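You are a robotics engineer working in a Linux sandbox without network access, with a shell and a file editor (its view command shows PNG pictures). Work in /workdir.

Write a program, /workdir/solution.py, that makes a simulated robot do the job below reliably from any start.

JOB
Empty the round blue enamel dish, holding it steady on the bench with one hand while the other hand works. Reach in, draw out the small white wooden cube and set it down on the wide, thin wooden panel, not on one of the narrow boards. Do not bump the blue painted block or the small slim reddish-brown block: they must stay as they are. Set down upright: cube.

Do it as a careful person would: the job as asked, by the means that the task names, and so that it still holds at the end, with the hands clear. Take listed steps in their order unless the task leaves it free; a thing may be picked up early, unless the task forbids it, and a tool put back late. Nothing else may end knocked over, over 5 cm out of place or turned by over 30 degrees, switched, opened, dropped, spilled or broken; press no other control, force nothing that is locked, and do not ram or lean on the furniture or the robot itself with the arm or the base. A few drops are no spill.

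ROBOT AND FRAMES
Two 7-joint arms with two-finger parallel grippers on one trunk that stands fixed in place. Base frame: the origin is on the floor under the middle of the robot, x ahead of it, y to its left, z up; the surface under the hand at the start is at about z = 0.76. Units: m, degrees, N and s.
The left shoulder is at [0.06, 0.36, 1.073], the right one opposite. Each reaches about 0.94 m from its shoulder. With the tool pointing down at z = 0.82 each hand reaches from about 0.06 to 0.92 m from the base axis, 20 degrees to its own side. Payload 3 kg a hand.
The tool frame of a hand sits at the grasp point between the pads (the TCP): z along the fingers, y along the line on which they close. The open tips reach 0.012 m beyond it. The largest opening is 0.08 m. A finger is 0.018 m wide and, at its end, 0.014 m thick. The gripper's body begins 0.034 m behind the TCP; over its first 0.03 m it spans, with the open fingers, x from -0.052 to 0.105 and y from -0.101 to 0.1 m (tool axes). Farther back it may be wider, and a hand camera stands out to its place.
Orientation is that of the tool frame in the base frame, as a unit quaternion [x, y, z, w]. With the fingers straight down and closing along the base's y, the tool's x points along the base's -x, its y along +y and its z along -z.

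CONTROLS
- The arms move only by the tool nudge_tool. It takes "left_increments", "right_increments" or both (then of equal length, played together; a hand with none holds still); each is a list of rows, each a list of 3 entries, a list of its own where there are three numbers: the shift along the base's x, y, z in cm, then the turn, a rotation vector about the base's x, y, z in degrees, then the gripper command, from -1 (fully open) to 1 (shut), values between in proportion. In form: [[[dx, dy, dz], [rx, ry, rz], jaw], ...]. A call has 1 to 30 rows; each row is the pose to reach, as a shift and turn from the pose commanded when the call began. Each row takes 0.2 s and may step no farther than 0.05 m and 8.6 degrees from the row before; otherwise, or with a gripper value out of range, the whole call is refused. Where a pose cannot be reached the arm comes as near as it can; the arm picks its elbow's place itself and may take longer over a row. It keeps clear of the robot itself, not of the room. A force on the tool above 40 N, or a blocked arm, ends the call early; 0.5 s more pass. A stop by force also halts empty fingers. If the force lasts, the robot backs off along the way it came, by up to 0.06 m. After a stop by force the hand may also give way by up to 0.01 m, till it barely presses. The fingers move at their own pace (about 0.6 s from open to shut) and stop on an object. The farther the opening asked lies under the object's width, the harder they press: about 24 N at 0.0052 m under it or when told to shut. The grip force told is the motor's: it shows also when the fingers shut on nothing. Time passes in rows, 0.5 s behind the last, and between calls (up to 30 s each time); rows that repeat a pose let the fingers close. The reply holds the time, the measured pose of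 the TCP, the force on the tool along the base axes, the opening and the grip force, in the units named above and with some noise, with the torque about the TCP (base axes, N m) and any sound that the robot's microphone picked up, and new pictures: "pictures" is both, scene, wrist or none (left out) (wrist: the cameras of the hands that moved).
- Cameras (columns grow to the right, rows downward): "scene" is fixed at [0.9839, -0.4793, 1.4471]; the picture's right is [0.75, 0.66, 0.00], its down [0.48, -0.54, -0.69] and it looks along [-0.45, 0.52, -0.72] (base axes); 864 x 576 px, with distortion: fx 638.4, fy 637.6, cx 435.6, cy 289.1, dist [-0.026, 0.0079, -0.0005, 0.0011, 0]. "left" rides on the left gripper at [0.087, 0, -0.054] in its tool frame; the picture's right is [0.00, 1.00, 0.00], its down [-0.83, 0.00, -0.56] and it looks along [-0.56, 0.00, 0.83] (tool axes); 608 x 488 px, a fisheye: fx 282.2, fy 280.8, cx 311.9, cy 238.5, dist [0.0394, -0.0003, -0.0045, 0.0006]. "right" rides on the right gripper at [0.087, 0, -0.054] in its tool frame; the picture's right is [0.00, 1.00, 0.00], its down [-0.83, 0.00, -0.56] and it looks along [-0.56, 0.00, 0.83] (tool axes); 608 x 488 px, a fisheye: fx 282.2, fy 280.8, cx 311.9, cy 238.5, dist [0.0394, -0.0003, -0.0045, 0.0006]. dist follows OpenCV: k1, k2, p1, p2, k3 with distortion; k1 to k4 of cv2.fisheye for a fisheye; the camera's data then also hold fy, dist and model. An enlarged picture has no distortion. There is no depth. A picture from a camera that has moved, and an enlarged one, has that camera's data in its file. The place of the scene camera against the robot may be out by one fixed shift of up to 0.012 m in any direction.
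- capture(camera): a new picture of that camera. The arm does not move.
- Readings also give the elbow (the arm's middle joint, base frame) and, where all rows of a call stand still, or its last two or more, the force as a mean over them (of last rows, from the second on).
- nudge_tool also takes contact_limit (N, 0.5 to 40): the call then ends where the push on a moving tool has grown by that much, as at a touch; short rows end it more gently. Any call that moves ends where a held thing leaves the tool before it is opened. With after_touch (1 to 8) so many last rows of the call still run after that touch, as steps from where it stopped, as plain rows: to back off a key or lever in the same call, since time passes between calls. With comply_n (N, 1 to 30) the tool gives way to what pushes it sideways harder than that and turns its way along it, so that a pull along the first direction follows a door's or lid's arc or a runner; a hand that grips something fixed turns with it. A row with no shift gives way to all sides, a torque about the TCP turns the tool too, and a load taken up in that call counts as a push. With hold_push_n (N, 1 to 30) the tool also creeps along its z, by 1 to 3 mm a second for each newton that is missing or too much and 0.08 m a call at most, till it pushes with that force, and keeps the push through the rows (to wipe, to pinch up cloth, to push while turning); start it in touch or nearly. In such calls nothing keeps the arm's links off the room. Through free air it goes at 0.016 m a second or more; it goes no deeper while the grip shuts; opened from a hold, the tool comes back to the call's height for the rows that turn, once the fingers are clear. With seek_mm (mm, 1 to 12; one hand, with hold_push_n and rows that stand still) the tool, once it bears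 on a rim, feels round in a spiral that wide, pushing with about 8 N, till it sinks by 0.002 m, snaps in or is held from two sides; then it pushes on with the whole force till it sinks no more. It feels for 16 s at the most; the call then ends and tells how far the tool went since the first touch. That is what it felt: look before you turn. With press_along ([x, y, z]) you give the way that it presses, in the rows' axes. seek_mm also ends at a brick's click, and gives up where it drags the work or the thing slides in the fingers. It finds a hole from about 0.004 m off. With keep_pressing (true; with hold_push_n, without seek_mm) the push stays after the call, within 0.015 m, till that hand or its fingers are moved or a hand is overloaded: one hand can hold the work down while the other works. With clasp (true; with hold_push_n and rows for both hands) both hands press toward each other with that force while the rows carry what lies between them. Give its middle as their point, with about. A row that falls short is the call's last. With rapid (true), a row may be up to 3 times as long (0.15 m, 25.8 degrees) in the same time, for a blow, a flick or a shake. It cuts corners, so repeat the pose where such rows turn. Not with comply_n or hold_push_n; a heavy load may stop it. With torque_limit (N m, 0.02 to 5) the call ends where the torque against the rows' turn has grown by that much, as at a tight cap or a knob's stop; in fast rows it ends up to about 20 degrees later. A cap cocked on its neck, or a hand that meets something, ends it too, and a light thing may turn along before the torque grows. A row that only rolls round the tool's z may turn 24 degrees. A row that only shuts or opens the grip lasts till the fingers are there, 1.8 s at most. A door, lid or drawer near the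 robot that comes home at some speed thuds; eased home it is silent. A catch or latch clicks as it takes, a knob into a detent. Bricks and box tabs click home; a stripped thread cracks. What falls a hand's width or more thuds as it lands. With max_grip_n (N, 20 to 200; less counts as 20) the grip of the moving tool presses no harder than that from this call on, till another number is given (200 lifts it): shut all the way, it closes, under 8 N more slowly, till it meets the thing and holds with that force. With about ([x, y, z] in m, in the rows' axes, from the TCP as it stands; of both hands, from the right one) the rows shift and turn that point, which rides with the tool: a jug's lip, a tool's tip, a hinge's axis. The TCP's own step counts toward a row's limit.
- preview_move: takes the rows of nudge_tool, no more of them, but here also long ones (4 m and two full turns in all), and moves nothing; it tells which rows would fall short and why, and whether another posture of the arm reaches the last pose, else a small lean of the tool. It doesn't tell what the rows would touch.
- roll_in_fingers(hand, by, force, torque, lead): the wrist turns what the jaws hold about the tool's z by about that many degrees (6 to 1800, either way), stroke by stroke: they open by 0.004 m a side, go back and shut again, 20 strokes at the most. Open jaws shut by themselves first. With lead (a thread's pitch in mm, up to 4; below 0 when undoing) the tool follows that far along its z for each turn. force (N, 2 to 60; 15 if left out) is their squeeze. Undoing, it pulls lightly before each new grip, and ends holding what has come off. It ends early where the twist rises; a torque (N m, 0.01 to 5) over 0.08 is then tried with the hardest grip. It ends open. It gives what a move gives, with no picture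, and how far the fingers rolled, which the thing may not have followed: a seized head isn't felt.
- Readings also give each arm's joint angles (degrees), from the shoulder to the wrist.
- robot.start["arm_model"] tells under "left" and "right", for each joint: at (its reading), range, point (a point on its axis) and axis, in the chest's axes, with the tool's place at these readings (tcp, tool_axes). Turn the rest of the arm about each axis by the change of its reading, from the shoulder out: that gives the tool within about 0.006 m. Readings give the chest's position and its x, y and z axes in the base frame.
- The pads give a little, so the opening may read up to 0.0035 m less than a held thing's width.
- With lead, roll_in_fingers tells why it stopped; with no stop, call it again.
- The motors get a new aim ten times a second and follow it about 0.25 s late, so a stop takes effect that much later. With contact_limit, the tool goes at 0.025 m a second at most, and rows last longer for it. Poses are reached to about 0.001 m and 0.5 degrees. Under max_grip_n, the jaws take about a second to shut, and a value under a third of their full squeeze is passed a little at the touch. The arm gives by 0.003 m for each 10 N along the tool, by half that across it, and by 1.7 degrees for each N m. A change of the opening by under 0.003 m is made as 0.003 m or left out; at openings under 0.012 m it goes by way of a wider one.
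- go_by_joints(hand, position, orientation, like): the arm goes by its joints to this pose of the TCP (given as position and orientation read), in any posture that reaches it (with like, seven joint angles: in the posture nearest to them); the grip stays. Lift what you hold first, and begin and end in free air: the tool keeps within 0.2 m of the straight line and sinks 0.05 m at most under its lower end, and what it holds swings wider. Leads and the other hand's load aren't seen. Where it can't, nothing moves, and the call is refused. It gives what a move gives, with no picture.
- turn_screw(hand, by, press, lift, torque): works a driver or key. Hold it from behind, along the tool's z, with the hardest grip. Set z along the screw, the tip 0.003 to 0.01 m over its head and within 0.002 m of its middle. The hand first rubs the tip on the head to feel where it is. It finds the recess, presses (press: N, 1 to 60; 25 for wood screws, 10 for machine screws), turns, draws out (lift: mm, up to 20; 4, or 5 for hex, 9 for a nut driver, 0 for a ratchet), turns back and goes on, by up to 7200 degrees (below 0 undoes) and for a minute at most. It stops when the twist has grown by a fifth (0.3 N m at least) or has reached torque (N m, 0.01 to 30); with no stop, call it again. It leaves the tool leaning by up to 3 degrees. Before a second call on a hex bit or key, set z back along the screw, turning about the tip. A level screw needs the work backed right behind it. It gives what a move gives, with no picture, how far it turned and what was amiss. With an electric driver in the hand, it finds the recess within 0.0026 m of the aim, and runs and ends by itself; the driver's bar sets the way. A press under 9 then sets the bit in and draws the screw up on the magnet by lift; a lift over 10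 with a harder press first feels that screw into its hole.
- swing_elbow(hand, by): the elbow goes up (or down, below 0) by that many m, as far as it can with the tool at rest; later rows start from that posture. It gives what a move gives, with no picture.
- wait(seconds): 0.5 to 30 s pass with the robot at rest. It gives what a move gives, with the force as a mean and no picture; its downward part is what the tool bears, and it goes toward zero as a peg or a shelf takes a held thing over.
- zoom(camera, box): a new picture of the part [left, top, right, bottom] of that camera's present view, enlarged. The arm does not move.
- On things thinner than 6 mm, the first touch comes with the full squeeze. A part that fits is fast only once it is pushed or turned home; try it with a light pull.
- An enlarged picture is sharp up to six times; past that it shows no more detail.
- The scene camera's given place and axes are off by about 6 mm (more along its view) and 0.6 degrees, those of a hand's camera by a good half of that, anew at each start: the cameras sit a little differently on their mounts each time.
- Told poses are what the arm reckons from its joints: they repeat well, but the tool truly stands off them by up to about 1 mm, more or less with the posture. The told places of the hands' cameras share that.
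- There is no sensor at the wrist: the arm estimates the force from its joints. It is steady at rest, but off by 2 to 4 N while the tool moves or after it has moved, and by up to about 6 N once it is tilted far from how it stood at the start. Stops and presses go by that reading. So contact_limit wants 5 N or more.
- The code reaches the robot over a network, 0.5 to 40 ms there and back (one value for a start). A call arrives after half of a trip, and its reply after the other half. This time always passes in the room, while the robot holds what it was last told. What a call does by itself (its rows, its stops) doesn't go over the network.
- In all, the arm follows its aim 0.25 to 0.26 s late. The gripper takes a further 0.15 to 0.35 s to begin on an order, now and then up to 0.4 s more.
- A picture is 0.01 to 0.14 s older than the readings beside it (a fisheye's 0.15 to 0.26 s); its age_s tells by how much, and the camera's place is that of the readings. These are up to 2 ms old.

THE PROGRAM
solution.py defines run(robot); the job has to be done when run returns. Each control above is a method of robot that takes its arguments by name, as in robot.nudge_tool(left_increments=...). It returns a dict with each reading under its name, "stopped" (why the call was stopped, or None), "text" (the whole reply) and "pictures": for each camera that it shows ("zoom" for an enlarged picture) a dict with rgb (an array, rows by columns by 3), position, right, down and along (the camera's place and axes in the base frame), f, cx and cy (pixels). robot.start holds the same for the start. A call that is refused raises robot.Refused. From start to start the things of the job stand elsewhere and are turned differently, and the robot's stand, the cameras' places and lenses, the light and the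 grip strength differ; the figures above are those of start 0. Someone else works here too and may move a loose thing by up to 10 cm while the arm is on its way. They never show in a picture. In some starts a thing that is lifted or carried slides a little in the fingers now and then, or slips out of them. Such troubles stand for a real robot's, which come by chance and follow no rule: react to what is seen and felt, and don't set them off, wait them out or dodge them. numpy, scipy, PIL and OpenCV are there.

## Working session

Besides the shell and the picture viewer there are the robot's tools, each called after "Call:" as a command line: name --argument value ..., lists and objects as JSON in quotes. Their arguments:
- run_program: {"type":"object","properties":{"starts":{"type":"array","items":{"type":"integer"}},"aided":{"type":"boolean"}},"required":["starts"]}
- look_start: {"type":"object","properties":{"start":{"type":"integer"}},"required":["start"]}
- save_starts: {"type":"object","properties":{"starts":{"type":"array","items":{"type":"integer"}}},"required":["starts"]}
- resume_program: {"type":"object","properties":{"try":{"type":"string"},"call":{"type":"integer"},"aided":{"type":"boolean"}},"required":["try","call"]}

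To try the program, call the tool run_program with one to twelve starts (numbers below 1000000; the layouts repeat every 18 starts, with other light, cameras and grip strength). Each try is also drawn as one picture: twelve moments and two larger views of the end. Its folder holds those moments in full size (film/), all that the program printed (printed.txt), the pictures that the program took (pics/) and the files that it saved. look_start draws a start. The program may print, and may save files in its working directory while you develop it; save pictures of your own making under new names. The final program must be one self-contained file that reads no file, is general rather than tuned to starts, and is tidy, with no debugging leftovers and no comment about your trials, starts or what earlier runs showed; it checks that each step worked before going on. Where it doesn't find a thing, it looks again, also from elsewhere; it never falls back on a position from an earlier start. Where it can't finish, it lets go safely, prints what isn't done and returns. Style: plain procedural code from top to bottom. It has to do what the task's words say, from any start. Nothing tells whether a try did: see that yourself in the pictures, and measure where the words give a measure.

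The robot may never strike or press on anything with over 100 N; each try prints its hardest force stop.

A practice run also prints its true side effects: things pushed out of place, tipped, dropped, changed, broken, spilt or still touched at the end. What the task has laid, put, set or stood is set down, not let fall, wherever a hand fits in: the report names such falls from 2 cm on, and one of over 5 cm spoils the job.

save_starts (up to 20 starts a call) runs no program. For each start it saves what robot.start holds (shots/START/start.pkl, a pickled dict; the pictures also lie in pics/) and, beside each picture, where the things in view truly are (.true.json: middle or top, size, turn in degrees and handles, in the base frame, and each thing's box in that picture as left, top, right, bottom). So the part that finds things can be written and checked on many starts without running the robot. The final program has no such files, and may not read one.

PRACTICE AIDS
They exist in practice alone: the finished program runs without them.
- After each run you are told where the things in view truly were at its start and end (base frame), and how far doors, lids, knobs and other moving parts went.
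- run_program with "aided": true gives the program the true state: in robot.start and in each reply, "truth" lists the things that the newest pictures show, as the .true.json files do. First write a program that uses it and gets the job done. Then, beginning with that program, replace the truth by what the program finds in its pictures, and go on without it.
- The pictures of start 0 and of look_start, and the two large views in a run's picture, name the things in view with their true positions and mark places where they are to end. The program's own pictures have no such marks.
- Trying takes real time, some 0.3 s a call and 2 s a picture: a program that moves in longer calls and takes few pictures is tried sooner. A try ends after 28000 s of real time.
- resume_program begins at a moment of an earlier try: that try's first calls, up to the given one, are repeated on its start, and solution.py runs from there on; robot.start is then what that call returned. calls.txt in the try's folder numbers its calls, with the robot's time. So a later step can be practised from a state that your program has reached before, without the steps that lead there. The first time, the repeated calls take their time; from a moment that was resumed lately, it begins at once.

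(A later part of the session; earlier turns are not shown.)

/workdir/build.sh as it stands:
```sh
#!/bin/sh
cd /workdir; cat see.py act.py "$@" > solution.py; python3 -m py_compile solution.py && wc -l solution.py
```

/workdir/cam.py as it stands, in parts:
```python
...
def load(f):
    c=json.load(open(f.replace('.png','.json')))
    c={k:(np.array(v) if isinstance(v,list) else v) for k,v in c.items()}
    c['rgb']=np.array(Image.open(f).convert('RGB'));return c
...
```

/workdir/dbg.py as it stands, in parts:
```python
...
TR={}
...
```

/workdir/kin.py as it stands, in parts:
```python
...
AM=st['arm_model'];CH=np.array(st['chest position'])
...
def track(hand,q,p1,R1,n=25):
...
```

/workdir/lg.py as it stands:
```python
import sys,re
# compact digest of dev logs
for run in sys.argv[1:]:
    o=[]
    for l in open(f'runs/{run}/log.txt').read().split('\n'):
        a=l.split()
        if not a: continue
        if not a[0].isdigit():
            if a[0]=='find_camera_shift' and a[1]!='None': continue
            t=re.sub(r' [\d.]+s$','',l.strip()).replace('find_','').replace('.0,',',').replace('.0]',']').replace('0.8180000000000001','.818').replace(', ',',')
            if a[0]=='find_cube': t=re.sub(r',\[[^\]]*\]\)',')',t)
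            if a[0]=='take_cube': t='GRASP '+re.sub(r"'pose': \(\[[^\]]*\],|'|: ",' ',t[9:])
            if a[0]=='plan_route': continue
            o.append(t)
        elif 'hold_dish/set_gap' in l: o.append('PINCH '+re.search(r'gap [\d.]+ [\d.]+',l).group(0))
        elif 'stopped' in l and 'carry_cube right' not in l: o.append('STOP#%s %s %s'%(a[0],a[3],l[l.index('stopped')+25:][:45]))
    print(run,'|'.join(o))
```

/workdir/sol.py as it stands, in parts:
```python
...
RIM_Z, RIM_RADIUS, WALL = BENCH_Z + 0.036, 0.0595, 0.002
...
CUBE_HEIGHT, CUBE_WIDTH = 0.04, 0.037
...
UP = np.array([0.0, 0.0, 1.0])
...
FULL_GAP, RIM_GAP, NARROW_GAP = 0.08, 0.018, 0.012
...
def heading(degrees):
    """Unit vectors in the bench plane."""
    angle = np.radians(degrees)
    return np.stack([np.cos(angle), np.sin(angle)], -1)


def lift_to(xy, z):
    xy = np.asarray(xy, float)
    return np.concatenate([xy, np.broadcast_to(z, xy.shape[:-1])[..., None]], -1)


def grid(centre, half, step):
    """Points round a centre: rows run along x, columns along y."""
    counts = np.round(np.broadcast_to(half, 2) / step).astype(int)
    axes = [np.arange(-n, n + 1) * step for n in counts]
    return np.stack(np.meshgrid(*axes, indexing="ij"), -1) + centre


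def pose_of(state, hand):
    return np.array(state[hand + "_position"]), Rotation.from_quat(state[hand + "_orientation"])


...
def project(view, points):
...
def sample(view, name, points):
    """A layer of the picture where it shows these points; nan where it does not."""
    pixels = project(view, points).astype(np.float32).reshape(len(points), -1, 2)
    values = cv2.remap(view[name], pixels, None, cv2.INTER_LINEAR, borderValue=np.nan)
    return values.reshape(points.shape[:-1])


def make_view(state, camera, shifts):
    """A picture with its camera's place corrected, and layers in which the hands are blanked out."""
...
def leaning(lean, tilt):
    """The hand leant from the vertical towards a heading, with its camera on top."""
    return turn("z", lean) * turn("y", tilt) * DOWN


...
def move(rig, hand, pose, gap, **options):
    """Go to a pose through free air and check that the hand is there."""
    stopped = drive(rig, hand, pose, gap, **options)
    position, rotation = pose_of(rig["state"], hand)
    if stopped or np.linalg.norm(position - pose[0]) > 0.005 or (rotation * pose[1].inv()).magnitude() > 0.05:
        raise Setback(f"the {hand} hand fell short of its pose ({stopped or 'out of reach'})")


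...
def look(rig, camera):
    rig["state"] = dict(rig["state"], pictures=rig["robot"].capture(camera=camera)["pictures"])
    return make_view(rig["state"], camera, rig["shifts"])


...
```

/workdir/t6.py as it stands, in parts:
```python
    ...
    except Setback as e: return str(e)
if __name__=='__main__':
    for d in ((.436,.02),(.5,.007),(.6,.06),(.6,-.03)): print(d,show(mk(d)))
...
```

View /workdir/pics/m.png

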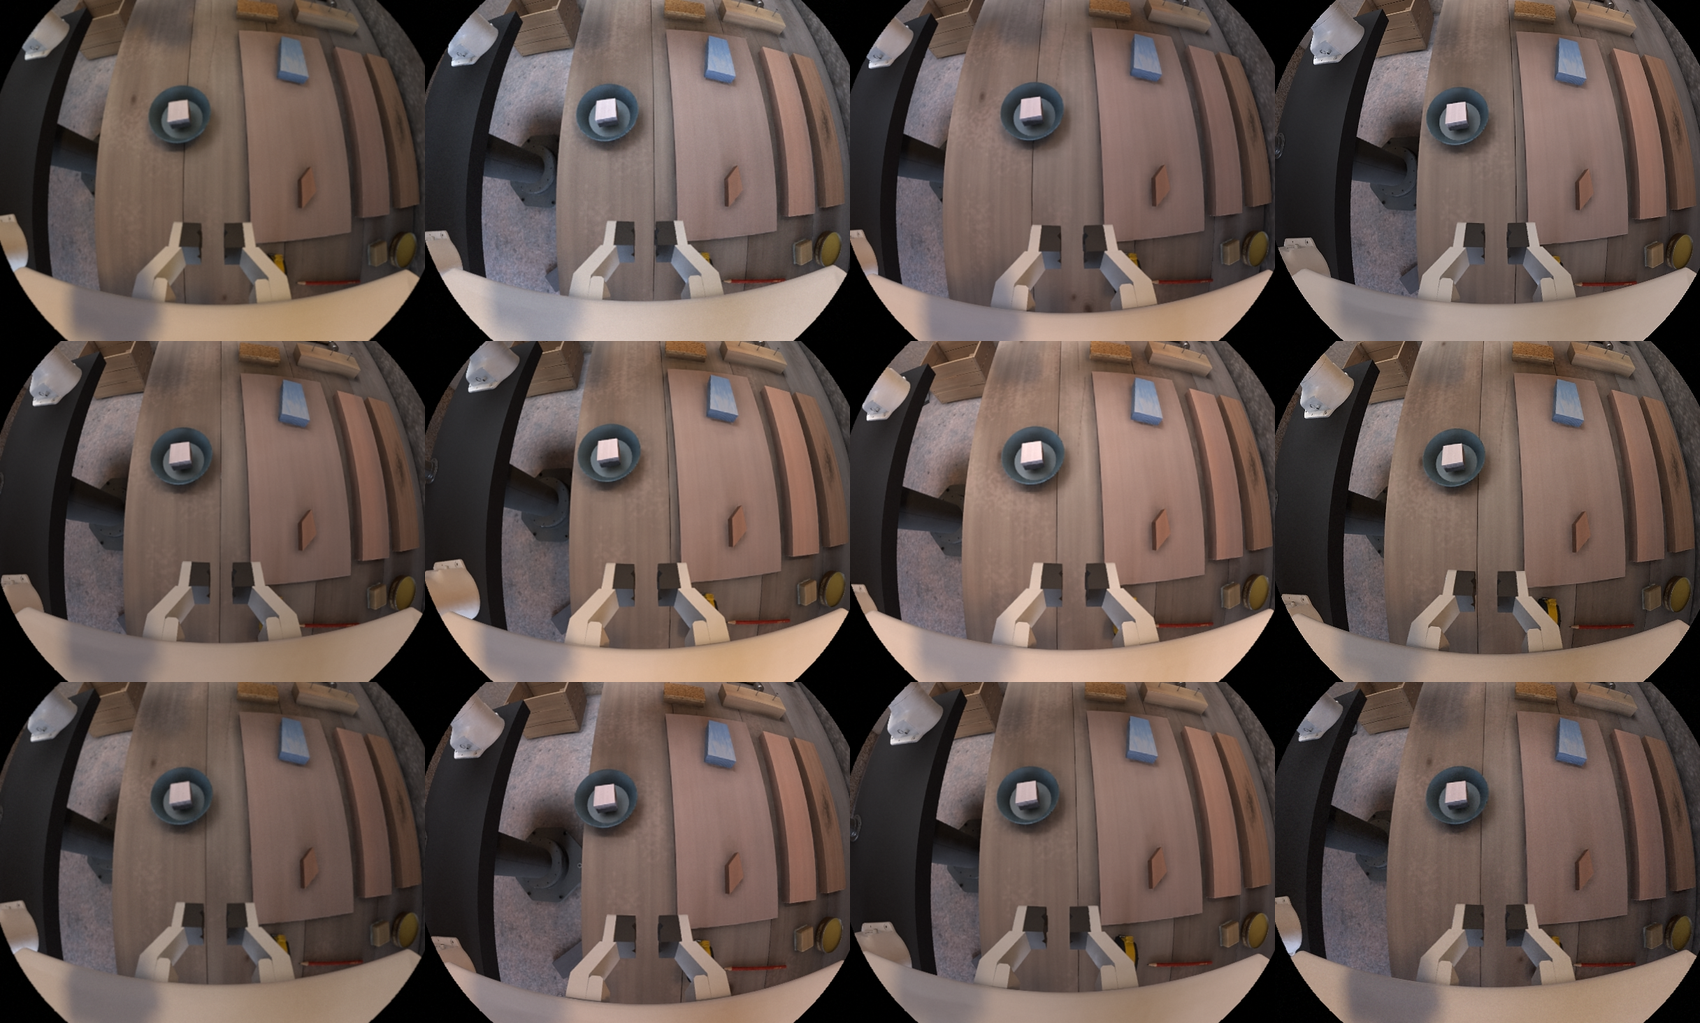

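```bash
cd /workdir && cp keep/v1.py sol.py && cat > t11.py <<'E'
import numpy as np,sys
from kin import *
from sol import leaning
from multiprocessing import Pool
def cell(a):
    p,lean,tilt=a
    q=AM['right']['at']
    q,e,ea,_=track('right',q,p+[0,0,0.14],leaning(-90,43),n=10)
    q,e,ea,_=track('right',q,p+[0,0,0.06],leaning(lean,tilt),n=12)
    q,e,ea,_=track('right',q,p,leaning(lean,tilt),n=6)
    if e>0.002 or ea>1: return '   .'
    return '%4d'%q[5]
leans=list(range(-180,61,20))
with Pool(8) as P:
  for name,off in (('bench',[.057,-.15,.788]),('panel',[.19,-.02,.806])):
    for d in ([.436,.02],[.5,.07],[.6,-.03],[.6,.06]):
        p=np.array(d+[0])+off
        print(name,d,'lean',leans)
        for tilt in (58,49,25,0,-32):
            print('   tilt %4d'%tilt,''.join(P.map(cell,[(p,l,tilt) for l in leans])))
E
OMP_NUM_THREADS=1 python3 t11.py; nproc
```

```text
bench [0.436, 0.02] lean [-180, -160, -140, -120, -100, -80, -60, -40, -20, 0, 20, 40, 60]
   tilt   58   13   .  45  45  49  55  64  74  85  93  99 100  97
   tilt   49   11  34  31  33  38  46  55  65  75  82  87  88  85
   tilt   25   -9  -1   2   5  14  23  32  40  47  52  55  55  53
   tilt    0    .   .  60  26  19  18  18  18  18  19  19  19  19
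   tilt  -32    .   .   .  78  55  39  26  13  -6 -29 -33   9  10
bench [0.5, 0.07] lean [-180, -160, -140, -120, -100, -80, -60, -40, -20, 0, 20, 40, 60]
   tilt   58    6   .  37  37  42  52  64  78  92 106 116 117 110
   tilt   49    3  23  24  26  33  44  56  69  82  93 100 101  97
   tilt   25  -32  18 -10   3  15  26  37  46  54  60  64  64  62
   tilt    0    .   .   .  38  28  27  26  26  26  27  27  27  27
   tilt  -32    .   .   .  94  64  47  35  23   5 -14 -22 -23 -13
bench [0.6, -0.03] lean [-180, -160, -140, -120, -100, -80, -60, -40, -20, 0, 20, 40, 60]
   tilt   58   20   .  32  38  49  63  78  95   .   .   .   . 109
   tilt   49   11  20  21  29  41  55  70  85 100 118   . 124  98
   tilt   25    .  10   5  17  28  39  49  58  65  70  72  70  65
   tilt    0    .   .  59  36  33  33  33  32  32  32  32  32  33
   tilt  -32    .   .   .  82  59  45  30  14  -2 -14 -17 -11   4
bench [0.6, 0.06] lean [-180, -160, -140, -120, -100, -80, -60, -40, -20, 0, 20, 40, 60]
   tilt   58    6   .  28  30  41  56  73  92   .   .   .   .   .
   tilt   49    0  15  16  21  34  49  65  83 103   .   .   .   .
   tilt   25    .   .   4  14  25  37  48  58  67  74  77  77  73
   tilt    0    .   .   .  46  37  37  36  36  36  36  36  36  37
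   tilt  -32    .   .   .   .  71  54  39  24   7  -6 -13 -10   0
panel [0.436, 0.02] lean [-180, -160, -140, -120, -100, -80, -60, -40, -20, 0, 20, 40, 60]
   tilt   58   -7  20  26  25  33  48  66  86   .   .   .   .   .
   tilt   49  -12   7  12  14  26  42  59  77  99   .   .   .   .
   tilt   25    .   .  24  11  22  33  45  57  67  75  81  82  79
   tilt    0    .   .   .  63  42  40  40  40  40  40  40  40  40
   tilt  -32    .   .   .   .  85  63  49  34  18   2  -8  -9  -1
panel [0.5, 0.07] lean [-180, -160, -140, -120, -100, -80, -60, -40, -20, 0, 20, 40, 60]
   tilt   58  -21   7  15  13  28  49  72   .   .   .   .   .   .
   tilt   49  -32  -5   2   5  25  45  67   .   .   .   .   .   .
   tilt   25    .   .   .  22  30  42  56  71   .   .   .   .   .
   tilt    0    .   .   .   .  56  53  52  52  52  52  52  53  53
   tilt  -32    .   .   .   .   .  88  62  44  27  12   2   0   7
panel [0.6, -0.03] lean [-180, -160, -140, -120, -100, -80, -60, -40, -20, 0, 20, 40, 60]
   tilt   58  -15   7   7  21  42  67   .   .   .   .   .   .   .
   tilt   49    . -26  -2  19  40  63   .   .   .   .   .   .   .
   tilt   25    .   .   .  32  43  58   .   .   .   .   .   .   .
   tilt    0    .   .   .   .  64  64  63  63  63  63  82  82  82
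   tilt  -32    .   .   .   .   .   .  62  41  24  11   6   9  19
panel [0.6, 0.06] lean [-180, -160, -140, -120, -100, -80, -60, -40, -20, 0, 20, 40, 60]
   tilt   58    . -32   4  13  37   .   .   .   .   .   .   .   .
   tilt   49    .   .  -3  15  37   .   .   .   .   .   .   .   .
   tilt   25    .   .   .  43  48   .   .   .   .   .   .   .   .
   tilt    0    .   .   .   .   .   .   .   .   .   .   .   .   .
   tilt  -32    .   .   .   .   .   .   .  61  36  22  14  14  23
2
```

```bash
cd /workdir && cat > x2.py <<'E'


def ring_views(rig, scene):
    cube = scene["cube"]
    middle = lift_to(cube["centre"], cube["top"] - CUBE_HEIGHT / 2)
    for bearing in (-100, -160, -130):
        move(rig, "right", (middle + lift_to(0.17 * heading(bearing), 0.1) + [0, -0.027, 0], leaning(-90, 43)), NARROW_GAP)
        view = look(rig, "right")
        centre = project(view, middle)
        r = rig["robot"].zoom(camera="right", box=[int(v) for v in (*(centre - 50), *(centre + 50))])
        pickle.dump((dict(rig["state"], pictures={"right": r["pictures"]["zoom"]}), rig["shifts"], scene, dict(TR), bearing), open('ring%03d.pkl' % rig["robot"].n, 'wb'))


_survey = survey
def survey(rig, scene):
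    _survey(rig, scene)
    ring_views(rig, scene)
PICS = False
E
./build.sh dbg.py x2.py
```

```text
763 solution.py
```

Call:
run_program --starts '[8,14,200,205,208,209]' --aided true

```text
start 8: the program ran to its end; ended at 110 s after 109 calls; force stops 0; side effects: offcut tipped; picture: runs/015_start8/film.png
truly, at the start (base frame, m): enamel dish middle [0.6, 0.06, 0.778], turned -90.0 degrees; cube offcut middle [0.601, 0.059, 0.784], turned -90.0 degrees; spare panel top top [0.835, 0.06, 0.778], turned -90.0 degrees; painted offcut middle [0.83, 0.199, 0.793], turned -90.0 degrees; slim offcut middle [0.837, -0.082, 0.788], turned -90.0 degrees; yellow tape lock middle [0.777, -0.205, 0.799], slid to 0.0 (shut 0.0, open 0.01); yellow tape measure middle [0.77, -0.245, 0.795], turned 80.0 degrees; yellow tape hook middle [0.772, -0.233, 0.769], slid to -0.0 (shut 0.0, open 0.554); red pencil middle [0.91, -0.29, 0.764], turned -10.0 degrees; small try square middle [0.893, -0.47, 0.765], turned 0.0 degrees; spare panel middle [0.835, 0.06, 0.769], turned -89.0 degrees
truly, at the end (base frame, m): enamel dish middle [0.599, 0.059, 0.778], turned -92.0 degrees; cube offcut middle [0.793, 0.047, 0.798], turned 165.0 degrees; spare panel top top [0.835, 0.06, 0.778], turned -90.0 degrees; painted offcut middle [0.83, 0.199, 0.793], turned -90.0 degrees; slim offcut middle [0.837, -0.082, 0.788], turned -90.0 degrees; yellow tape lock middle [0.777, -0.205, 0.799], slid to 0.0 (shut 0.0, open 0.01); yellow tape measure middle [0.77, -0.245, 0.795], turned 80.0 degrees; yellow tape hook middle [0.772, -0.233, 0.769], slid to -0.0 (shut 0.0, open 0.554); sanding block middle [0.78, 0.39, 0.775], turned -5.0 degrees; front nail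 middle [0.93, 0.405, 0.818], slid to 0.0 (shut 0.0, open 0.029); spare panel middle [0.835, 0.06, 0.769], turned -89.0 degrees; red pencil middle [0.91, -0.29, 0.764], turned -10.0 degrees; small try square middle [0.893, -0.47, 0.765], turned 0.0 degrees; middle nail middle [0.99, 0.405, 0.818], slid to 0.0 (shut 0.0, open 0.029); nailed block middle [0.99, 0.405, 0.782], turned 0.0 degrees
truly, parts that move: yellow tape lock slides from 0 (shut) to 10 (open) mm: 0 at the start, 0 to 0 on the way, 0 at the end; yellow tape hook slides from 0 (shut) to 554 (open) mm: -0 at the start, -0 to -0 on the way, -0 at the end; front nail slides from 0 (shut) to 29 (open) mm: 0 at the start, 0 to 0 on the way, 0 at the end; tool drawer slides from 0 (shut) to 320 (open) mm: 0 at the start, 0 to 0 on the way, 0 at the end; middle nail slides from 0 (shut) to 29 (open) mm: 0 at the start, 0 to 0 on the way, 0 at the end; sundries drawer slides from 0 (shut) to 320 (open) mm: 0 at the start, 0 to 0 on the way, 0 at the end
Trying again: the right hand fell short of its pose (stopped in row 3 (right hand): the held thing left the tool; the commanded pose is now the measured one)
Trying again: the right hand fell short of its pose (stopped in row 3 (right hand): the held thing left the tool; the commanded pose is now the measured one)
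The dish is empty and the cube stands on the panel.

start 14: the program ran to its end; ended at 69 s after 67 calls; force stops 0; side effects: none; picture: runs/015_start14/film.png
truly, at the start (base frame, m): enamel dish middle [0.436, 0.02, 0.778], turned -90.0 degrees; cube offcut middle [0.437, 0.019, 0.784], turned -90.0 degrees; spare panel top top [0.671, 0.02, 0.778], turned -90.0 degrees; painted offcut middle [0.666, 0.159, 0.793], turned -90.0 degrees; slim offcut middle [0.673, -0.122, 0.788], turned -90.0 degrees; sanding block middle [0.616, 0.35, 0.775], turned -5.0 degrees; yellow tape lock middle [0.613, -0.245, 0.799], slid to 0.0 (shut 0.0, open 0.01); front nail middle [0.766, 0.365, 0.818], slid to 0.0 (shut 0.0, open 0.029); yellow tape measure middle [0.606, -0.285, 0.795], turned 80.0 degrees; yellow tape hook middle [0.608, -0.273, 0.769], slid to -0.0 (shut 0.0, open 0.554); middle nail middle [0.826, 0.365, 0.818], slid to 0.0 (shut 0.0, open 0.029); nailed block middle [0.826, 0.365, 0.782], turned 0.0 degrees; spare panel middle [0.671, 0.02, 0.769], turned -89.0 degrees; back nail middle [0.886, 0.365, 0.818], slid to 0.0 (shut 0.0, open 0.029); red pencil middle [0.746, -0.33, 0.764], turned -10.0 degrees; hammer middle [0.746, 0.5, 0.776], turned 3.0 degrees
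truly, at the end (base frame, m): enamel dish middle [0.434, 0.021, 0.778], turned -92.0 degrees; cube offcut middle [0.625, 0.002, 0.798], turned -93.0 degrees; spare panel top top [0.671, 0.02, 0.778], turned -90.0 degrees; painted offcut middle [0.666, 0.159, 0.793], turned -90.0 degrees; slim offcut middle [0.673, -0.122, 0.788], turned -90.0 degrees; yellow tape lock middle [0.613, -0.245, 0.799], slid to 0.0 (shut 0.0, open 0.01); yellow tape measure middle [0.606, -0.285, 0.795], turned 80.0 degrees; yellow tape hook middle [0.608, -0.273, 0.769], slid to -0.0 (shut 0.0, open 0.554); sanding block middle [0.616, 0.35, 0.775], turned -5.0 degrees; front nail middle [0.766, 0.365, 0.818], slid to 0.0 (shut 0.0, open 0.029); spare panel middle [0.671, 0.02, 0.769], turned -89.0 degrees; red pencil middle [0.746, -0.33, 0.764], turned -10.0 degrees; middle nail middle [0.826, 0.365, 0.818], slid to 0.0 (shut 0.0, open 0.029); small try square middle [0.793, -0.47, 0.765], turned 0.0 degrees; sundries drawer middle [0.543, 0.04, 0.632], slid to 0.0 (shut 0.0, open 0.32); nailed block middle [0.826, 0.365, 0.782], turned 0.0 degrees
truly, parts that move: yellow tape lock slides from 0 (shut) to 10 (open) mm: 0 at the start, 0 to 0 on the way, 0 at the end; front nail slides from 0 (shut) to 29 (open) mm: 0 at the start, 0 to 0 on the way, 0 at the end; yellow tape hook slides from 0 (shut) to 554 (open) mm: -0 at the start, -0 to -0 on the way, -0 at the end; middle nail slides from 0 (shut) to 29 (open) mm: 0 at the start, 0 to 0 on the way, 0 at the end; back nail slides from 0 (shut) to 29 (open) mm: 0 at the start, 0 to 0 on the way, 0 at the end; sundries drawer slides from 0 (shut) to 320 (open) mm: 0 at the start, 0 to 0 on the way, 0 at the end; tool drawer slides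 from 0 (shut) to 320 (open) mm: 0 at the start, 0 to 0 on the way, 0 at the end
The dish is empty and the cube stands on the panel.

start 200: the program ran to its end; ended at 68 s after 67 calls; force stops 0; side effects: none; picture: runs/015_start200/film.png
truly, at the start (base frame, m): enamel dish middle [0.588, -0.03, 0.778], turned -90.0 degrees; cube offcut middle [0.589, -0.031, 0.784], turned -90.0 degrees; spare panel top top [0.823, -0.03, 0.778], turned -90.0 degrees; painted offcut middle [0.818, 0.109, 0.793], turned -90.0 degrees; slim offcut middle [0.825, -0.172, 0.788], turned -90.0 degrees; yellow tape lock middle [0.765, -0.295, 0.799], slid to 0.0 (shut 0.0, open 0.01); yellow tape measure middle [0.758, -0.335, 0.795], turned 80.0 degrees; yellow tape hook middle [0.76, -0.323, 0.769], slid to -0.0 (shut 0.0, open 0.554); sanding block middle [0.768, 0.3, 0.775], turned -5.0 degrees; small try square middle [0.843, -0.52, 0.765], turned 0.0 degrees; red pencil middle [0.898, -0.38, 0.764], turned -10.0 degrees; front nail middle [0.918, 0.315, 0.818], slid to 0.0 (shut 0.0, open 0.029); spare panel middle [0.823, -0.03, 0.769], turned -89.0 degrees; middle nail middle [0.978, 0.315, 0.818], slid to 0.0 (shut 0.0, open 0.029)
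truly, at the end (base frame, m): enamel dish middle [0.586, -0.03, 0.778], turned -92.0 degrees; cube offcut middle [0.778, -0.042, 0.798], turned -93.0 degrees; spare panel top top [0.823, -0.03, 0.778], turned -90.0 degrees; painted offcut middle [0.818, 0.109, 0.793], turned -90.0 degrees; slim offcut middle [0.825, -0.172, 0.788], turned -90.0 degrees; yellow tape lock middle [0.765, -0.295, 0.799], slid to 0.0 (shut 0.0, open 0.01); yellow tape measure middle [0.758, -0.335, 0.795], turned 80.0 degrees; yellow tape hook middle [0.76, -0.323, 0.769], slid to -0.0 (shut 0.0, open 0.554); sanding block middle [0.768, 0.3, 0.775], turned -5.0 degrees; front nail middle [0.918, 0.315, 0.818], slid to 0.0 (shut 0.0, open 0.029); small try square middle [0.843, -0.52, 0.765], turned 0.0 degrees; spare panel middle [0.823, -0.03, 0.769], turned -89.0 degrees; red pencil middle [0.898, -0.38, 0.764], turned -10.0 degrees; middle nail middle [0.978, 0.315, 0.818], slid to 0.0 (shut 0.0, open 0.029); nailed block middle [0.978, 0.315, 0.782], turned 0.0 degrees
truly, parts that move: yellow tape lock slides from 0 (shut) to 10 (open) mm: 0 at the start, 0 to 0 on the way, 0 at the end; yellow tape hook slides from 0 (shut) to 554 (open) mm: -0 at the start, -0 to -0 on the way, -0 at the end; front nail slides from 0 (shut) to 29 (open) mm: 0 at the start, 0 to 0 on the way, 0 at the end; middle nail slides from 0 (shut) to 29 (open) mm: 0 at the start, 0 to 0 on the way, 0 at the end; sundries drawer slides from 0 (shut) to 320 (open) mm: 0 at the start, 0 to 0 on the way, 0 at the end; tool drawer slides from 0 (shut) to 320 (open) mm: 0 at the start, 0 to 0 on the way, 0 at the end
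The dish is empty and the cube stands on the panel.

start 205: the program ran to its end; ended at 68 s after 67 calls; force stops 0; side effects: none; picture: runs/015_start205/film.png
truly, at the start (base frame, m): enamel dish middle [0.481, -0.03, 0.778], turned -90.0 degrees; cube offcut middle [0.482, -0.031, 0.784], turned -90.0 degrees; spare panel top top [0.716, -0.03, 0.778], turned -90.0 degrees; painted offcut middle [0.711, 0.109, 0.793], turned -90.0 degrees; slim offcut middle [0.718, -0.172, 0.788], turned -90.0 degrees; yellow tape lock middle [0.658, -0.295, 0.799], slid to 0.0 (shut 0.0, open 0.01); sanding block middle [0.661, 0.3, 0.775], turned -5.0 degrees; yellow tape measure middle [0.651, -0.335, 0.795], turned 80.0 degrees; yellow tape hook middle [0.653, -0.323, 0.769], slid to -0.0 (shut 0.0, open 0.554); front nail middle [0.811, 0.315, 0.818], slid to 0.0 (shut 0.0, open 0.029); middle nail middle [0.871, 0.315, 0.818], slid to 0.0 (shut 0.0, open 0.029); nailed block middle [0.871, 0.315, 0.782], turned 0.0 degrees; spare panel middle [0.716, -0.03, 0.769], turned -89.0 degrees; back nail middle [0.931, 0.315, 0.818], slid to 0.0 (shut 0.0, open 0.029)
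truly, at the end (base frame, m): enamel dish middle [0.479, -0.03, 0.778], turned -92.0 degrees; cube offcut middle [0.672, -0.043, 0.798], turned -94.0 degrees; spare panel top top [0.716, -0.03, 0.778], turned -90.0 degrees; painted offcut middle [0.711, 0.109, 0.793], turned -90.0 degrees; slim offcut middle [0.718, -0.172, 0.788], turned -90.0 degrees; yellow tape lock middle [0.658, -0.295, 0.799], slid to 0.0 (shut 0.0, open 0.01); yellow tape measure middle [0.651, -0.335, 0.795], turned 80.0 degrees; yellow tape hook middle [0.653, -0.323, 0.769], slid to -0.0 (shut 0.0, open 0.554); sanding block middle [0.661, 0.3, 0.775], turned -5.0 degrees; front nail middle [0.811, 0.315, 0.818], slid to 0.0 (shut 0.0, open 0.029); spare panel middle [0.716, -0.03, 0.769], turned -89.0 degrees; red pencil middle [0.791, -0.38, 0.764], turned -10.0 degrees; middle nail middle [0.871, 0.315, 0.818], slid to 0.0 (shut 0.0, open 0.029); small try square middle [0.843, -0.52, 0.765], turned 0.0 degrees; sundries drawer middle [0.593, -0.01, 0.632], slid to 0.0 (shut 0.0, open 0.32); nailed block middle [0.871, 0.315, 0.782], turned 0.0 degrees
truly, parts that move: yellow tape lock slides from 0 (shut) to 10 (open) mm: 0 at the start, 0 to 0 on the way, 0 at the end; yellow tape hook slides from 0 (shut) to 554 (open) mm: -0 at the start, -0 to -0 on the way, -0 at the end; front nail slides from 0 (shut) to 29 (open) mm: 0 at the start, 0 to 0 on the way, 0 at the end; middle nail slides from 0 (shut) to 29 (open) mm: 0 at the start, 0 to 0 on the way, 0 at the end; back nail slides from 0 (shut) to 29 (open) mm: 0 at the start, 0 to 0 on the way, 0 at the end; sundries drawer slides from 0 (shut) to 320 (open) mm: 0 at the start, 0 to 0 on the way, 0 at the end
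The dish is empty and the cube stands on the panel.

start 208: the program ran to its end; ended at 70 s after 67 calls; force stops 0; side effects: none; picture: runs/015_start208/film.png
truly, at the start (base frame, m): enamel dish middle [0.55, -0.025, 0.778], turned -90.0 degrees; cube offcut middle [0.551, -0.026, 0.784], turned -90.0 degrees; spare panel top top [0.785, -0.025, 0.778], turned -90.0 degrees; painted offcut middle [0.78, 0.114, 0.793], turned -90.0 degrees; slim offcut middle [0.787, -0.167, 0.788], turned -90.0 degrees; yellow tape lock middle [0.727, -0.29, 0.799], slid to 0.0 (shut 0.0, open 0.01); yellow tape measure middle [0.72, -0.33, 0.795], turned 80.0 degrees; yellow tape hook middle [0.722, -0.318, 0.769], slid to -0.0 (shut 0.0, open 0.554); sanding block middle [0.73, 0.305, 0.775], turned -5.0 degrees; spare panel middle [0.785, -0.025, 0.769], turned -89.0 degrees
truly, at the end (base frame, m): enamel dish middle [0.548, -0.025, 0.778], turned -92.0 degrees; cube offcut middle [0.741, -0.038, 0.798], turned -93.0 degrees; spare panel top top [0.785, -0.025, 0.778], turned -90.0 degrees; painted offcut middle [0.78, 0.114, 0.793], turned -90.0 degrees; slim offcut middle [0.787, -0.167, 0.788], turned -90.0 degrees; yellow tape lock middle [0.727, -0.29, 0.799], slid to 0.0 (shut 0.0, open 0.01); yellow tape measure middle [0.72, -0.33, 0.795], turned 80.0 degrees; yellow tape hook middle [0.722, -0.318, 0.769], slid to -0.0 (shut 0.0, open 0.554); sanding block middle [0.73, 0.305, 0.775], turned -5.0 degrees; small try square middle [0.843, -0.47, 0.765], turned 0.0 degrees; front nail middle [0.88, 0.32, 0.818], slid to 0.0 (shut 0.0, open 0.029); spare panel middle [0.785, -0.025, 0.769], turned -89.0 degrees; red pencil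 middle [0.86, -0.375, 0.764], turned -10.0 degrees; middle nail middle [0.94, 0.32, 0.818], slid to 0.0 (shut 0.0, open 0.029); nailed block middle [0.94, 0.32, 0.782], turned 0.0 degrees
truly, parts that move: yellow tape lock slides from 0 (shut) to 10 (open) mm: 0 at the start, 0 to 0 on the way, 0 at the end; yellow tape hook slides from 0 (shut) to 554 (open) mm: -0 at the start, -0 to -0 on the way, -0 at the end; front nail slides from 0 (shut) to 29 (open) mm: 0 at the start, 0 to 0 on the way, 0 at the end; sundries drawer slides from 0 (shut) to 320 (open) mm: 0 at the start, 0 to 0 on the way, 0 at the end; middle nail slides from 0 (shut) to 29 (open) mm: 0 at the start, 0 to 0 on the way, 0 at the end
The dish is empty and the cube stands on the panel.

start 209: the program ran to its end; ended at 70 s after 67 calls; force stops 0; side effects: none; picture: runs/015_start209/film.png
truly, at the start (base frame, m): enamel dish middle [0.498, 0.07, 0.778], turned -90.0 degrees; cube offcut middle [0.499, 0.069, 0.784], turned -90.0 degrees; spare panel top top [0.733, 0.07, 0.778], turned -90.0 degrees; painted offcut middle [0.728, 0.209, 0.793], turned -90.0 degrees; slim offcut middle [0.735, -0.072, 0.788], turned -90.0 degrees; yellow tape lock middle [0.675, -0.195, 0.799], slid to 0.0 (shut 0.0, open 0.01); yellow tape measure middle [0.668, -0.235, 0.795], turned 80.0 degrees; yellow tape hook middle [0.67, -0.223, 0.769], slid to -0.0 (shut 0.0, open 0.554); sanding block middle [0.678, 0.4, 0.775], turned -5.0 degrees; spare panel middle [0.733, 0.07, 0.769], turned -89.0 degrees; front nail middle [0.828, 0.415, 0.818], slid to 0.0 (shut 0.0, open 0.029); red pencil middle [0.808, -0.28, 0.764], turned -10.0 degrees; sundries drawer middle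 [0.643, 0.09, 0.632], slid to 0.0 (shut 0.0, open 0.32)
truly, at the end (base frame, m): enamel dish middle [0.5, 0.075, 0.778], turned -84.0 degrees; cube offcut middle [0.686, 0.049, 0.798], turned -93.0 degrees; spare panel top top [0.733, 0.07, 0.778], turned -90.0 degrees; painted offcut middle [0.728, 0.209, 0.793], turned -90.0 degrees; slim offcut middle [0.735, -0.072, 0.788], turned -90.0 degrees; yellow tape lock middle [0.675, -0.195, 0.799], slid to 0.0 (shut 0.0, open 0.01); yellow tape measure middle [0.668, -0.235, 0.795], turned 80.0 degrees; yellow tape hook middle [0.67, -0.223, 0.769], slid to -0.0 (shut 0.0, open 0.554); sanding block middle [0.678, 0.4, 0.775], turned -5.0 degrees; front nail middle [0.828, 0.415, 0.818], slid to 0.0 (shut 0.0, open 0.029); spare panel middle [0.733, 0.07, 0.769], turned -89.0 degrees; red pencil middle [0.808, -0.28, 0.764], turned -10.0 degrees; middle nail middle [0.888, 0.415, 0.818], slid to 0.0 (shut 0.0, open 0.029); nailed block middle [0.888, 0.415, 0.782], turned 0.0 degrees; sundries drawer middle [0.643, 0.09, 0.632], slid to 0.0 (shut 0.0, open 0.32)
truly, parts that move: yellow tape lock slides from 0 (shut) to 10 (open) mm: 0 at the start, 0 to 0 on the way, 0 at the end; yellow tape hook slides from 0 (shut) to 554 (open) mm: -0 at the start, -0 to -0 on the way, -0 at the end; front nail slides from 0 (shut) to 29 (open) mm: 0 at the start, 0 to 0 on the way, 0 at the end; sundries drawer slides from 0 (shut) to 320 (open) mm: 0 at the start, 0 to 0 on the way, 0 at the end; middle nail slides from 0 (shut) to 29 (open) mm: 0 at the start, 0 to 0 on the way, 0 at the end
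The dish is empty and the cube stands on the panel.
```

```bash
cd /workdir && ls runs/015_start8/ring* | wc -l && grep -E "carry_cube/move|plan_pinch|plan_route" runs/015_start8/log.txt | cut -c1-260; python3 lg.py 015_start209; cat > t12.py <<'E'
import glob,pickle,sys,time
import numpy as np,cv2
from PIL import Image,ImageDraw
from sol import *
def zview(state,shifts):
    p=state['pictures']['right']
    return make_view(dict(state,pictures={'right':dict(p,fy=p['f'],dist=[0]*5,model='pinhole')}),'right',shifts)
def faces_of(cube):
    out=[(lift_to(cube['centre'],cube['top']),UP,lift_to(heading(cube['faces'][0]),0.))]
    for i,f in enumerate(cube['faces']):
        out.append((lift_to((cube['corners'][i]+cube['corners'][(i+1)%4])/2,cube['top']-CUBE_HEIGHT/2),lift_to(heading(f),0.),UP))
    return out
def patch(view,scene,middle,normal,way):
    axes=np.array([np.cross(way,normal),way])
    spots=grid(0,0.0145,0.00025)
    pts=middle+spots@axes
    img=sample(view,'bright',pts)
    ray=view['position']-pts
    at=pts[...,:2]+ray[...,:2]*((RIM_Z-pts[...,2:])/ray[...,2:])
    hid=(pts[...,2]<RIM_Z)&((np.linalg.norm(at-scene['dish'],axis=-1)<RIM_RADIUS-0.005)!=(np.linalg.norm(middle[:2]-scene['dish'])<RIM_RADIUS))
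    seen=np.isfinite(img)&~hid
    def blur(s): return cv2.GaussianBlur(np.where(seen,img,0),(0,0),s)/np.maximum(cv2.GaussianBlur(seen.astype(np.float32),(0,0),s),1e-3)
    band=np.clip(blur(1.2)-blur(6),-0.06,0.06)
    return spots[::2,::2],band[::2,::2],seen[::2,::2],axes
def fit(spots,band,seen):
    s,b=spots[seen],band[seen]
    best=(0,0,0)
    for a in range(0,360,2):
        for R in (0.03,0.036,0.045,0.06,0.09,0.2,5):
            k=((np.linalg.norm(s-R*heading(a),axis=1)-R+0.03)/0.0005).astype(int)
            e=(np.bincount(k,b)**2/np.maximum(np.bincount(k),1)).sum()/len(b)
            if e>best[0]: best=(e,a,R)
    return np.sqrt(best[0]),best[0]/(b**2).mean(),best[1],best[2]
if __name__=='__main__':
  tiles=[]
  for f in sorted(glob.glob('runs/015_*/ring*.pkl')):
    state,shifts,scene,TR,bearing=pickle.load(open(f,'rb'));view=zview(state,shifts);o=[]
    for i,(m,n,w) in enumerate(faces_of(scene['cube'])):
        ray=view['position']-m;c=ray@n/np.linalg.norm(ray)
        if c<0.2: continue
        sp,band,seen,axes=patch(view,scene,m,n,w)
        if seen.mean()<0.3: o.append('f%d hidden'%i);continue
        r=fit(sp,band,seen)
        o.append('f%d c%.2f s%.1f amp%.3f ex%.2f a%d R%.3f'%(i,c,seen.mean(),*r))
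        im=Image.fromarray(np.clip(128+np.where(seen,band,0).T[::-1]*1800,0,255).astype(np.uint8)).resize((118,118)).convert('RGB');ImageDraw.Draw(im).text((1,1),'%s %s f%d'%(f.split('start')[1].split('/')[0],f[-7:-4],i),fill=(255,255,0));tiles.append(im)
    print(f[14:-4].replace('/ring',':'),TR['cube offcut']['tilt'],'|'.join(o))
  M=Image.new('RGB',(120*14,120*((len(tiles)+13)//14)))
  for k,t in enumerate(tiles):M.paste(t,(k%14*120,k//14*120))
  M.save('pics/m.png')
E
python3 t12.py
```

```text
15
    plan_pinch 37 0.1s
    plan_route [[0.5998, 0.038, 0.838], [0.6501, -0.04, 0.838], [0.7896, 0.0456, 0.838]] 0.1s
44 43.9 nud carry_cube/move right [0.6001, 0.0385, 0.8369] F [-0.4, 0.8, 0.7] gap 0.0 21.0 stopped in row 3 (right hand): the held thing left the tool; the comma ('enam', [0.599, 0.059, 0.778], -92.0, 0) ('cube', [0.6, 0.062, 0.784], -177.0, 90)
    plan_route [[0.5989, 0.0373, 0.838], [0.6503, -0.0411, 0.838], [0.7903, 0.0432, 0.838]] 0.2s
65 63.6 nud carry_cube/move right [0.5987, 0.0375, 0.8381] F [-2.3, 1.8, 1.4] gap 0.0299 0.1 stopped in row 3 (right hand): the held thing left the tool; the comma ('enam', [0.599, 0.059, 0.778], -92.0, 0) ('cube', [0.6, 0.056, 0.784], -180.0, 90)
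    plan_route [[0.5973, 0.0238, 0.843], [0.6447, -0.0526, 0.843], [0.7882, 0.0384, 0.843]] 0.2s
86 83.8 nud carry_cube/move right [0.5977, 0.0241, 0.8429] F [-2.2, 0.8, 1.3] gap 0.0399 27.1  ('enam', [0.599, 0.059, 0.778], -92.0, 0) ('cube', [0.6, 0.034, 0.828], -179.0, 90)
87 85.3 nud carry_cube/move right [0.6446, -0.0527, 0.8426] F [-2.3, 0.2, 0.9] gap 0.0399 27.4  ('enam', [0.599, 0.059, 0.778], -92.0, 0) ('cube', [0.646, -0.043, 0.828], -179.0, 90)
88 87.5 nud carry_cube/move right [0.7884, 0.0383, 0.8436] F [-0.7, 0.4, 0.9] gap 0.0399 27.2  ('enam', [0.599, 0.059, 0.778], -92.0, 0) ('cube', [0.794, 0.047, 0.829], 162.0, 90)
015_start209 dish [0.5,-1.5]|dish [-0.5,-4.5]|panel ([-2.5,-5.5],0.23,465)|spot_cube [-0.5,3.5]|dish [-1.5,-2.5]|cube ([-2,-1.1],0.804)|plan_pinch 45|dish [0,1]|dish [-0.5,2]|PINCH gap 0.0029 22.9|panel ([-3.5,-6],0.18,456)|spot_cube [-3.5,-2]|dish [-1,-2.5]|cube ([-2.1,-1.3],0.804)|dish [-1,-1.5]|cube ([-1.4,-0.9],0.804)|GRASP  { 49), gap  0.0502, lean  -81.25, depth  0.005, room  0.0074, merit  0.9538}|plan_landing ([0.6847,0.0422,0.813],-90.0)|panel ([-4,-4.5],0.19,584)|spot_cube [5,0.5]|cube ([-1.4,-0.9],.818)
14:009 0 f0 c0.73 s1.0 amp0.003 ex0.49 a84 R5.000|f4 c0.56 s1.0 amp0.034 ex0.71 a240 R0.060
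14:012 0 f0 c0.74 s1.0 amp0.003 ex0.46 a86 R5.000|f3 c0.54 s1.0 amp0.008 ex0.62 a272 R0.200
14:015 0 f0 c0.74 s1.0 amp0.003 ex0.49 a84 R5.000|f3 c0.33 s1.0 amp0.007 ex0.60 a92 R5.000|f4 c0.36 s1.0 amp0.032 ex0.70 a240 R0.060
14:031 0 f0 c0.73 s1.0 amp0.003 ex0.25 a268 R0.090|f4 c0.56 s1.0 amp0.032 ex0.64 a240 R0.060
14:034 0 f0 c0.74 s1.0 amp0.003 ex0.25 a266 R0.200|f3 c0.55 s1.0 amp0.008 ex0.60 a270 R0.200
14:037 0 f0 c0.73 s1.0 amp0.003 ex0.24 a266 R0.200|f3 c0.33 s1.0 amp0.008 ex0.58 a270 R5.000|f4 c0.36 s1.0 amp0.032 ex0.69 a240 R0.060
14:056 0 f0 c0.73 s1.0 amp0.003 ex0.43 a86 R0.200|f4 c0.58 s1.0 amp0.034 ex0.77 a242 R0.060
14:059 0 f0 c0.74 s1.0 amp0.003 ex0.41 a86 R0.200|f3 c0.54 s1.0 amp0.005 ex0.44 a272 R5.000
14:062 0 f0 c0.74 s1.0 amp0.003 ex0.42 a86 R0.200|f3 c0.31 s1.0 amp0.005 ex0.55 a90 R5.000|f4 c0.39 s1.0 amp0.033 ex0.79 a242 R0.060
200:009 0 f0 c0.73 s1.0 amp0.003 ex0.49 a84 R5.000|f4 c0.56 s1.0 amp0.033 ex0.74 a240 R0.060
200:012 0 f0 c0.73 s1.0 amp0.003 ex0.50 a84 R5.000|f3 c0.55 s1.0 amp0.008 ex0.65 a270 R0.200
200:015 0 f0 c0.73 s1.0 amp0.003 ex0.50 a84 R5.000|f3 c0.34 s1.0 amp0.007 ex0.60 a88 R5.000|f4 c0.36 s1.0 amp0.033 ex0.73 a240 R0.060
200:031 0 f0 c0.73 s1.0 amp0.004 ex0.33 a122 R0.030|f4 c0.57 s1.0 amp0.032 ex0.67 a240 R0.060
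200:034 0 f0 c0.74 s1.0 amp0.004 ex0.32 a122 R0.030|f3 c0.55 s1.0 amp0.007 ex0.59 a270 R5.000
200:037 0 f0 c0.73 s1.0 amp0.004 ex0.33 a116 R5.000|f3 c0.34 s1.0 amp0.007 ex0.59 a88 R5.000|f4 c0.37 s1.0 amp0.032 ex0.69 a238 R0.060
200:056 0 f0 c0.73 s1.0 amp0.003 ex0.47 a84 R5.000|f4 c0.57 s1.0 amp0.034 ex0.77 a238 R0.060
200:059 0 f0 c0.74 s1.0 amp0.003 ex0.49 a84 R5.000|f3 c0.54 s1.0 amp0.004 ex0.45 a92 R5.000
200:062 0 f0 c0.73 s1.0 amp0.003 ex0.48 a84 R5.000|f3 c0.31 s1.0 amp0.004 ex0.44 a272 R5.000|f4 c0.39 s1.0 amp0.034 ex0.79 a238 R0.060
205:009 0 f0 c0.72 s1.0 amp0.003 ex0.48 a264 R5.000|f4 c0.56 s1.0 amp0.033 ex0.75 a238 R0.060
205:012 0 f0 c0.72 s1.0 amp0.003 ex0.47 a84 R5.000|f3 c0.57 s1.0 amp0.008 ex0.65 a270 R5.000
205:015 0 f0 c0.72 s1.0 amp0.003 ex0.47 a84 R5.000|f3 c0.37 s1.0 amp0.007 ex0.63 a270 R5.000|f4 c0.36 s1.0 amp0.033 ex0.75 a238 R0.060
205:031 0 f0 c0.72 s1.0 amp0.003 ex0.25 a264 R5.000|f4 c0.57 s1.0 amp0.033 ex0.70 a238 R0.060
205:034 0 f0 c0.72 s1.0 amp0.003 ex0.25 a264 R0.200|f3 c0.56 s1.0 amp0.008 ex0.66 a270 R5.000
205:037 0 f0 c0.72 s1.0 amp0.003 ex0.26 a264 R0.090|f3 c0.35 s1.0 amp0.006 ex0.58 a90 R5.000|f4 c0.37 s1.0 amp0.034 ex0.75 a236 R0.060
205:056 0 f0 c0.72 s1.0 amp0.003 ex0.44 a264 R5.000|f4 c0.58 s1.0 amp0.035 ex0.77 a240 R0.060
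205:059 0 f0 c0.72 s1.0 amp0.003 ex0.45 a264 R5.000|f3 c0.55 s1.0 amp0.004 ex0.48 a92 R5.000
205:062 0 f0 c0.72 s1.0 amp0.003 ex0.45 a82 R0.200|f3 c0.32 s1.0 amp0.004 ex0.57 a270 R5.000|f4 c0.41 s1.0 amp0.035 ex0.80 a238 R0.060
208:009 0 f0 c0.73 s1.0 amp0.003 ex0.47 a84 R5.000|f4 c0.57 s1.0 amp0.034 ex0.71 a238 R0.060
208:012 0 f0 c0.73 s1.0 amp0.003 ex0.47 a84 R0.200|f3 c0.55 s1.0 amp0.008 ex0.62 a90 R5.000
208:015 0 f0 c0.73 s1.0 amp0.003 ex0.45 a264 R5.000|f3 c0.35 s1.0 amp0.007 ex0.54 a270 R5.000|f4 c0.37 s1.0 amp0.032 ex0.71 a236 R0.060
208:031 0 f0 c0.72 s1.0 amp0.003 ex0.24 a266 R0.200|f4 c0.57 s1.0 amp0.033 ex0.70 a240 R0.060
208:034 0 f0 c0.73 s1.0 amp0.003 ex0.26 a266 R0.200|f3 c0.56 s1.0 amp0.008 ex0.59 a270 R5.000
208:037 0 f0 c0.73 s1.0 amp0.003 ex0.24 a268 R0.200|f3 c0.35 s1.0 amp0.007 ex0.54 a268 R5.000|f4 c0.36 s1.0 amp0.033 ex0.71 a238 R0.060
208:056 0 f0 c0.73 s1.0 amp0.003 ex0.43 a264 R5.000|f4 c0.58 s1.0 amp0.034 ex0.77 a240 R0.060
208:059 0 f0 c0.73 s1.0 amp0.003 ex0.40 a84 R5.000|f3 c0.54 s1.0 amp0.004 ex0.38 a272 R5.000
208:062 0 f0 c0.73 s1.0 amp0.003 ex0.42 a84 R5.000|f3 c0.32 s1.0 amp0.004 ex0.39 a272 R0.200|f4 c0.40 s1.0 amp0.035 ex0.80 a238 R0.060
209:009 0 f0 c0.73 s1.0 amp0.003 ex0.43 a84 R5.000|f4 c0.56 s1.0 amp0.033 ex0.71 a240 R0.060
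209:012 0 f0 c0.72 s1.0 amp0.003 ex0.40 a264 R5.000|f3 c0.58 s1.0 amp0.007 ex0.58 a270 R0.200
209:015 0 f0 c0.72 s1.0 amp0.003 ex0.41 a264 R5.000|f3 c0.38 s1.0 amp0.007 ex0.52 a268 R5.000|f4 c0.35 s1.0 amp0.033 ex0.70 a238 R0.060
209:031 0 f0 c0.73 s1.0 amp0.004 ex0.27 a266 R5.000|f4 c0.53 s1.0 amp0.033 ex0.68 a240 R0.060
209:034 0 f0 c0.72 s1.0 amp0.004 ex0.29 a272 R0.060|f3 c0.59 s1.0 amp0.007 ex0.49 a272 R5.000
209:037 0 f0 c0.72 s1.0 amp0.004 ex0.31 a86 R5.000|f3 c0.42 s1.0 amp0.007 ex0.48 a90 R0.200|f4 c0.30 s1.0 amp0.032 ex0.73 a240 R0.060
209:056 0 f0 c0.73 s1.0 amp0.003 ex0.47 a264 R5.000|f4 c0.57 s1.0 amp0.035 ex0.77 a240 R0.060
209:059 0 f0 c0.72 s1.0 amp0.003 ex0.44 a84 R5.000|f3 c0.56 s1.0 amp0.004 ex0.43 a92 R5.000
209:062 0 f0 c0.72 s1.0 amp0.003 ex0.45 a264 R5.000|f3 c0.34 s1.0 amp0.004 ex0.46 a90 R5.000|f4 c0.37 s1.0 amp0.034 ex0.79 a242 R0.060
8:009 0 f0 c0.73 s1.0 amp0.003 ex0.52 a84 R5.000|f4 c0.56 s1.0 amp0.033 ex0.70 a242 R0.060
8:012 0 f0 c0.73 s1.0 amp0.003 ex0.51 a84 R5.000|f3 c0.55 s1.0 amp0.008 ex0.66 a90 R5.000
8:015 0 f0 c0.73 s1.0 amp0.003 ex0.50 a84 R5.000|f3 c0.34 s1.0 amp0.007 ex0.63 a90 R5.000|f4 c0.36 s1.0 amp0.033 ex0.72 a242 R0.060
8:031 0 f0 c0.73 s1.0 amp0.003 ex0.29 a86 R5.000|f4 c0.57 s1.0 amp0.033 ex0.71 a242 R0.060
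8:034 0 f0 c0.73 s1.0 amp0.003 ex0.24 a84 R5.000|f3 c0.54 s1.0 amp0.007 ex0.60 a272 R5.000
8:037 0 f0 c0.73 s1.0 amp0.003 ex0.29 a86 R5.000|f3 c0.33 s1.0 amp0.008 ex0.61 a272 R5.000|f4 c0.37 s1.0 amp0.033 ex0.70 a242 R0.060
8:052 90 f0 c0.73 s1.0 amp0.034 ex0.76 a332 R0.060|f4 c0.58 s1.0 amp0.014 ex0.55 a88 R0.200
8:055 90 f0 c0.74 s1.0 amp0.034 ex0.77 a330 R0.060|f3 c0.55 s1.0 amp0.024 ex0.92 a90 R0.200
8:058 90 f0 c0.73 s1.0 amp0.034 ex0.76 a332 R0.060|f3 c0.36 s1.0 amp0.018 ex0.51 a176 R0.036|f4 c0.42 s1.0 amp0.013 ex0.48 a86 R5.000
8:073 90 f0 c0.73 s1.0 amp0.033 ex0.75 a330 R0.060|f4 c0.59 s1.0 amp0.017 ex0.72 a90 R0.200
8:076 90 f0 c0.73 s1.0 amp0.033 ex0.76 a328 R0.060|f3 c0.55 s1.0 amp0.024 ex0.88 a268 R5.000
8:079 90 f0 c0.73 s1.0 amp0.033 ex0.75 a328 R0.060|f3 c0.34 s1.0 amp0.013 ex0.46 a170 R0.036|f4 c0.44 s1.0 amp0.016 ex0.72 a90 R5.000
8:098 90 f0 c0.73 s1.0 amp0.033 ex0.75 a242 R0.060|f3 c0.59 s1.0 amp0.006 ex0.46 a188 R5.000
8:101 90 f0 c0.73 s1.0 amp0.034 ex0.77 a240 R0.060|f2 c0.46 s1.0 amp0.014 ex0.58 a90 R5.000|f3 c0.31 s1.0 amp0.010 ex0.48 a188 R0.090
8:104 90 f0 c0.73 s1.0 amp0.032 ex0.61 a242 R0.060|f3 c0.54 s1.0 amp0.017 ex0.57 a6 R0.200
```

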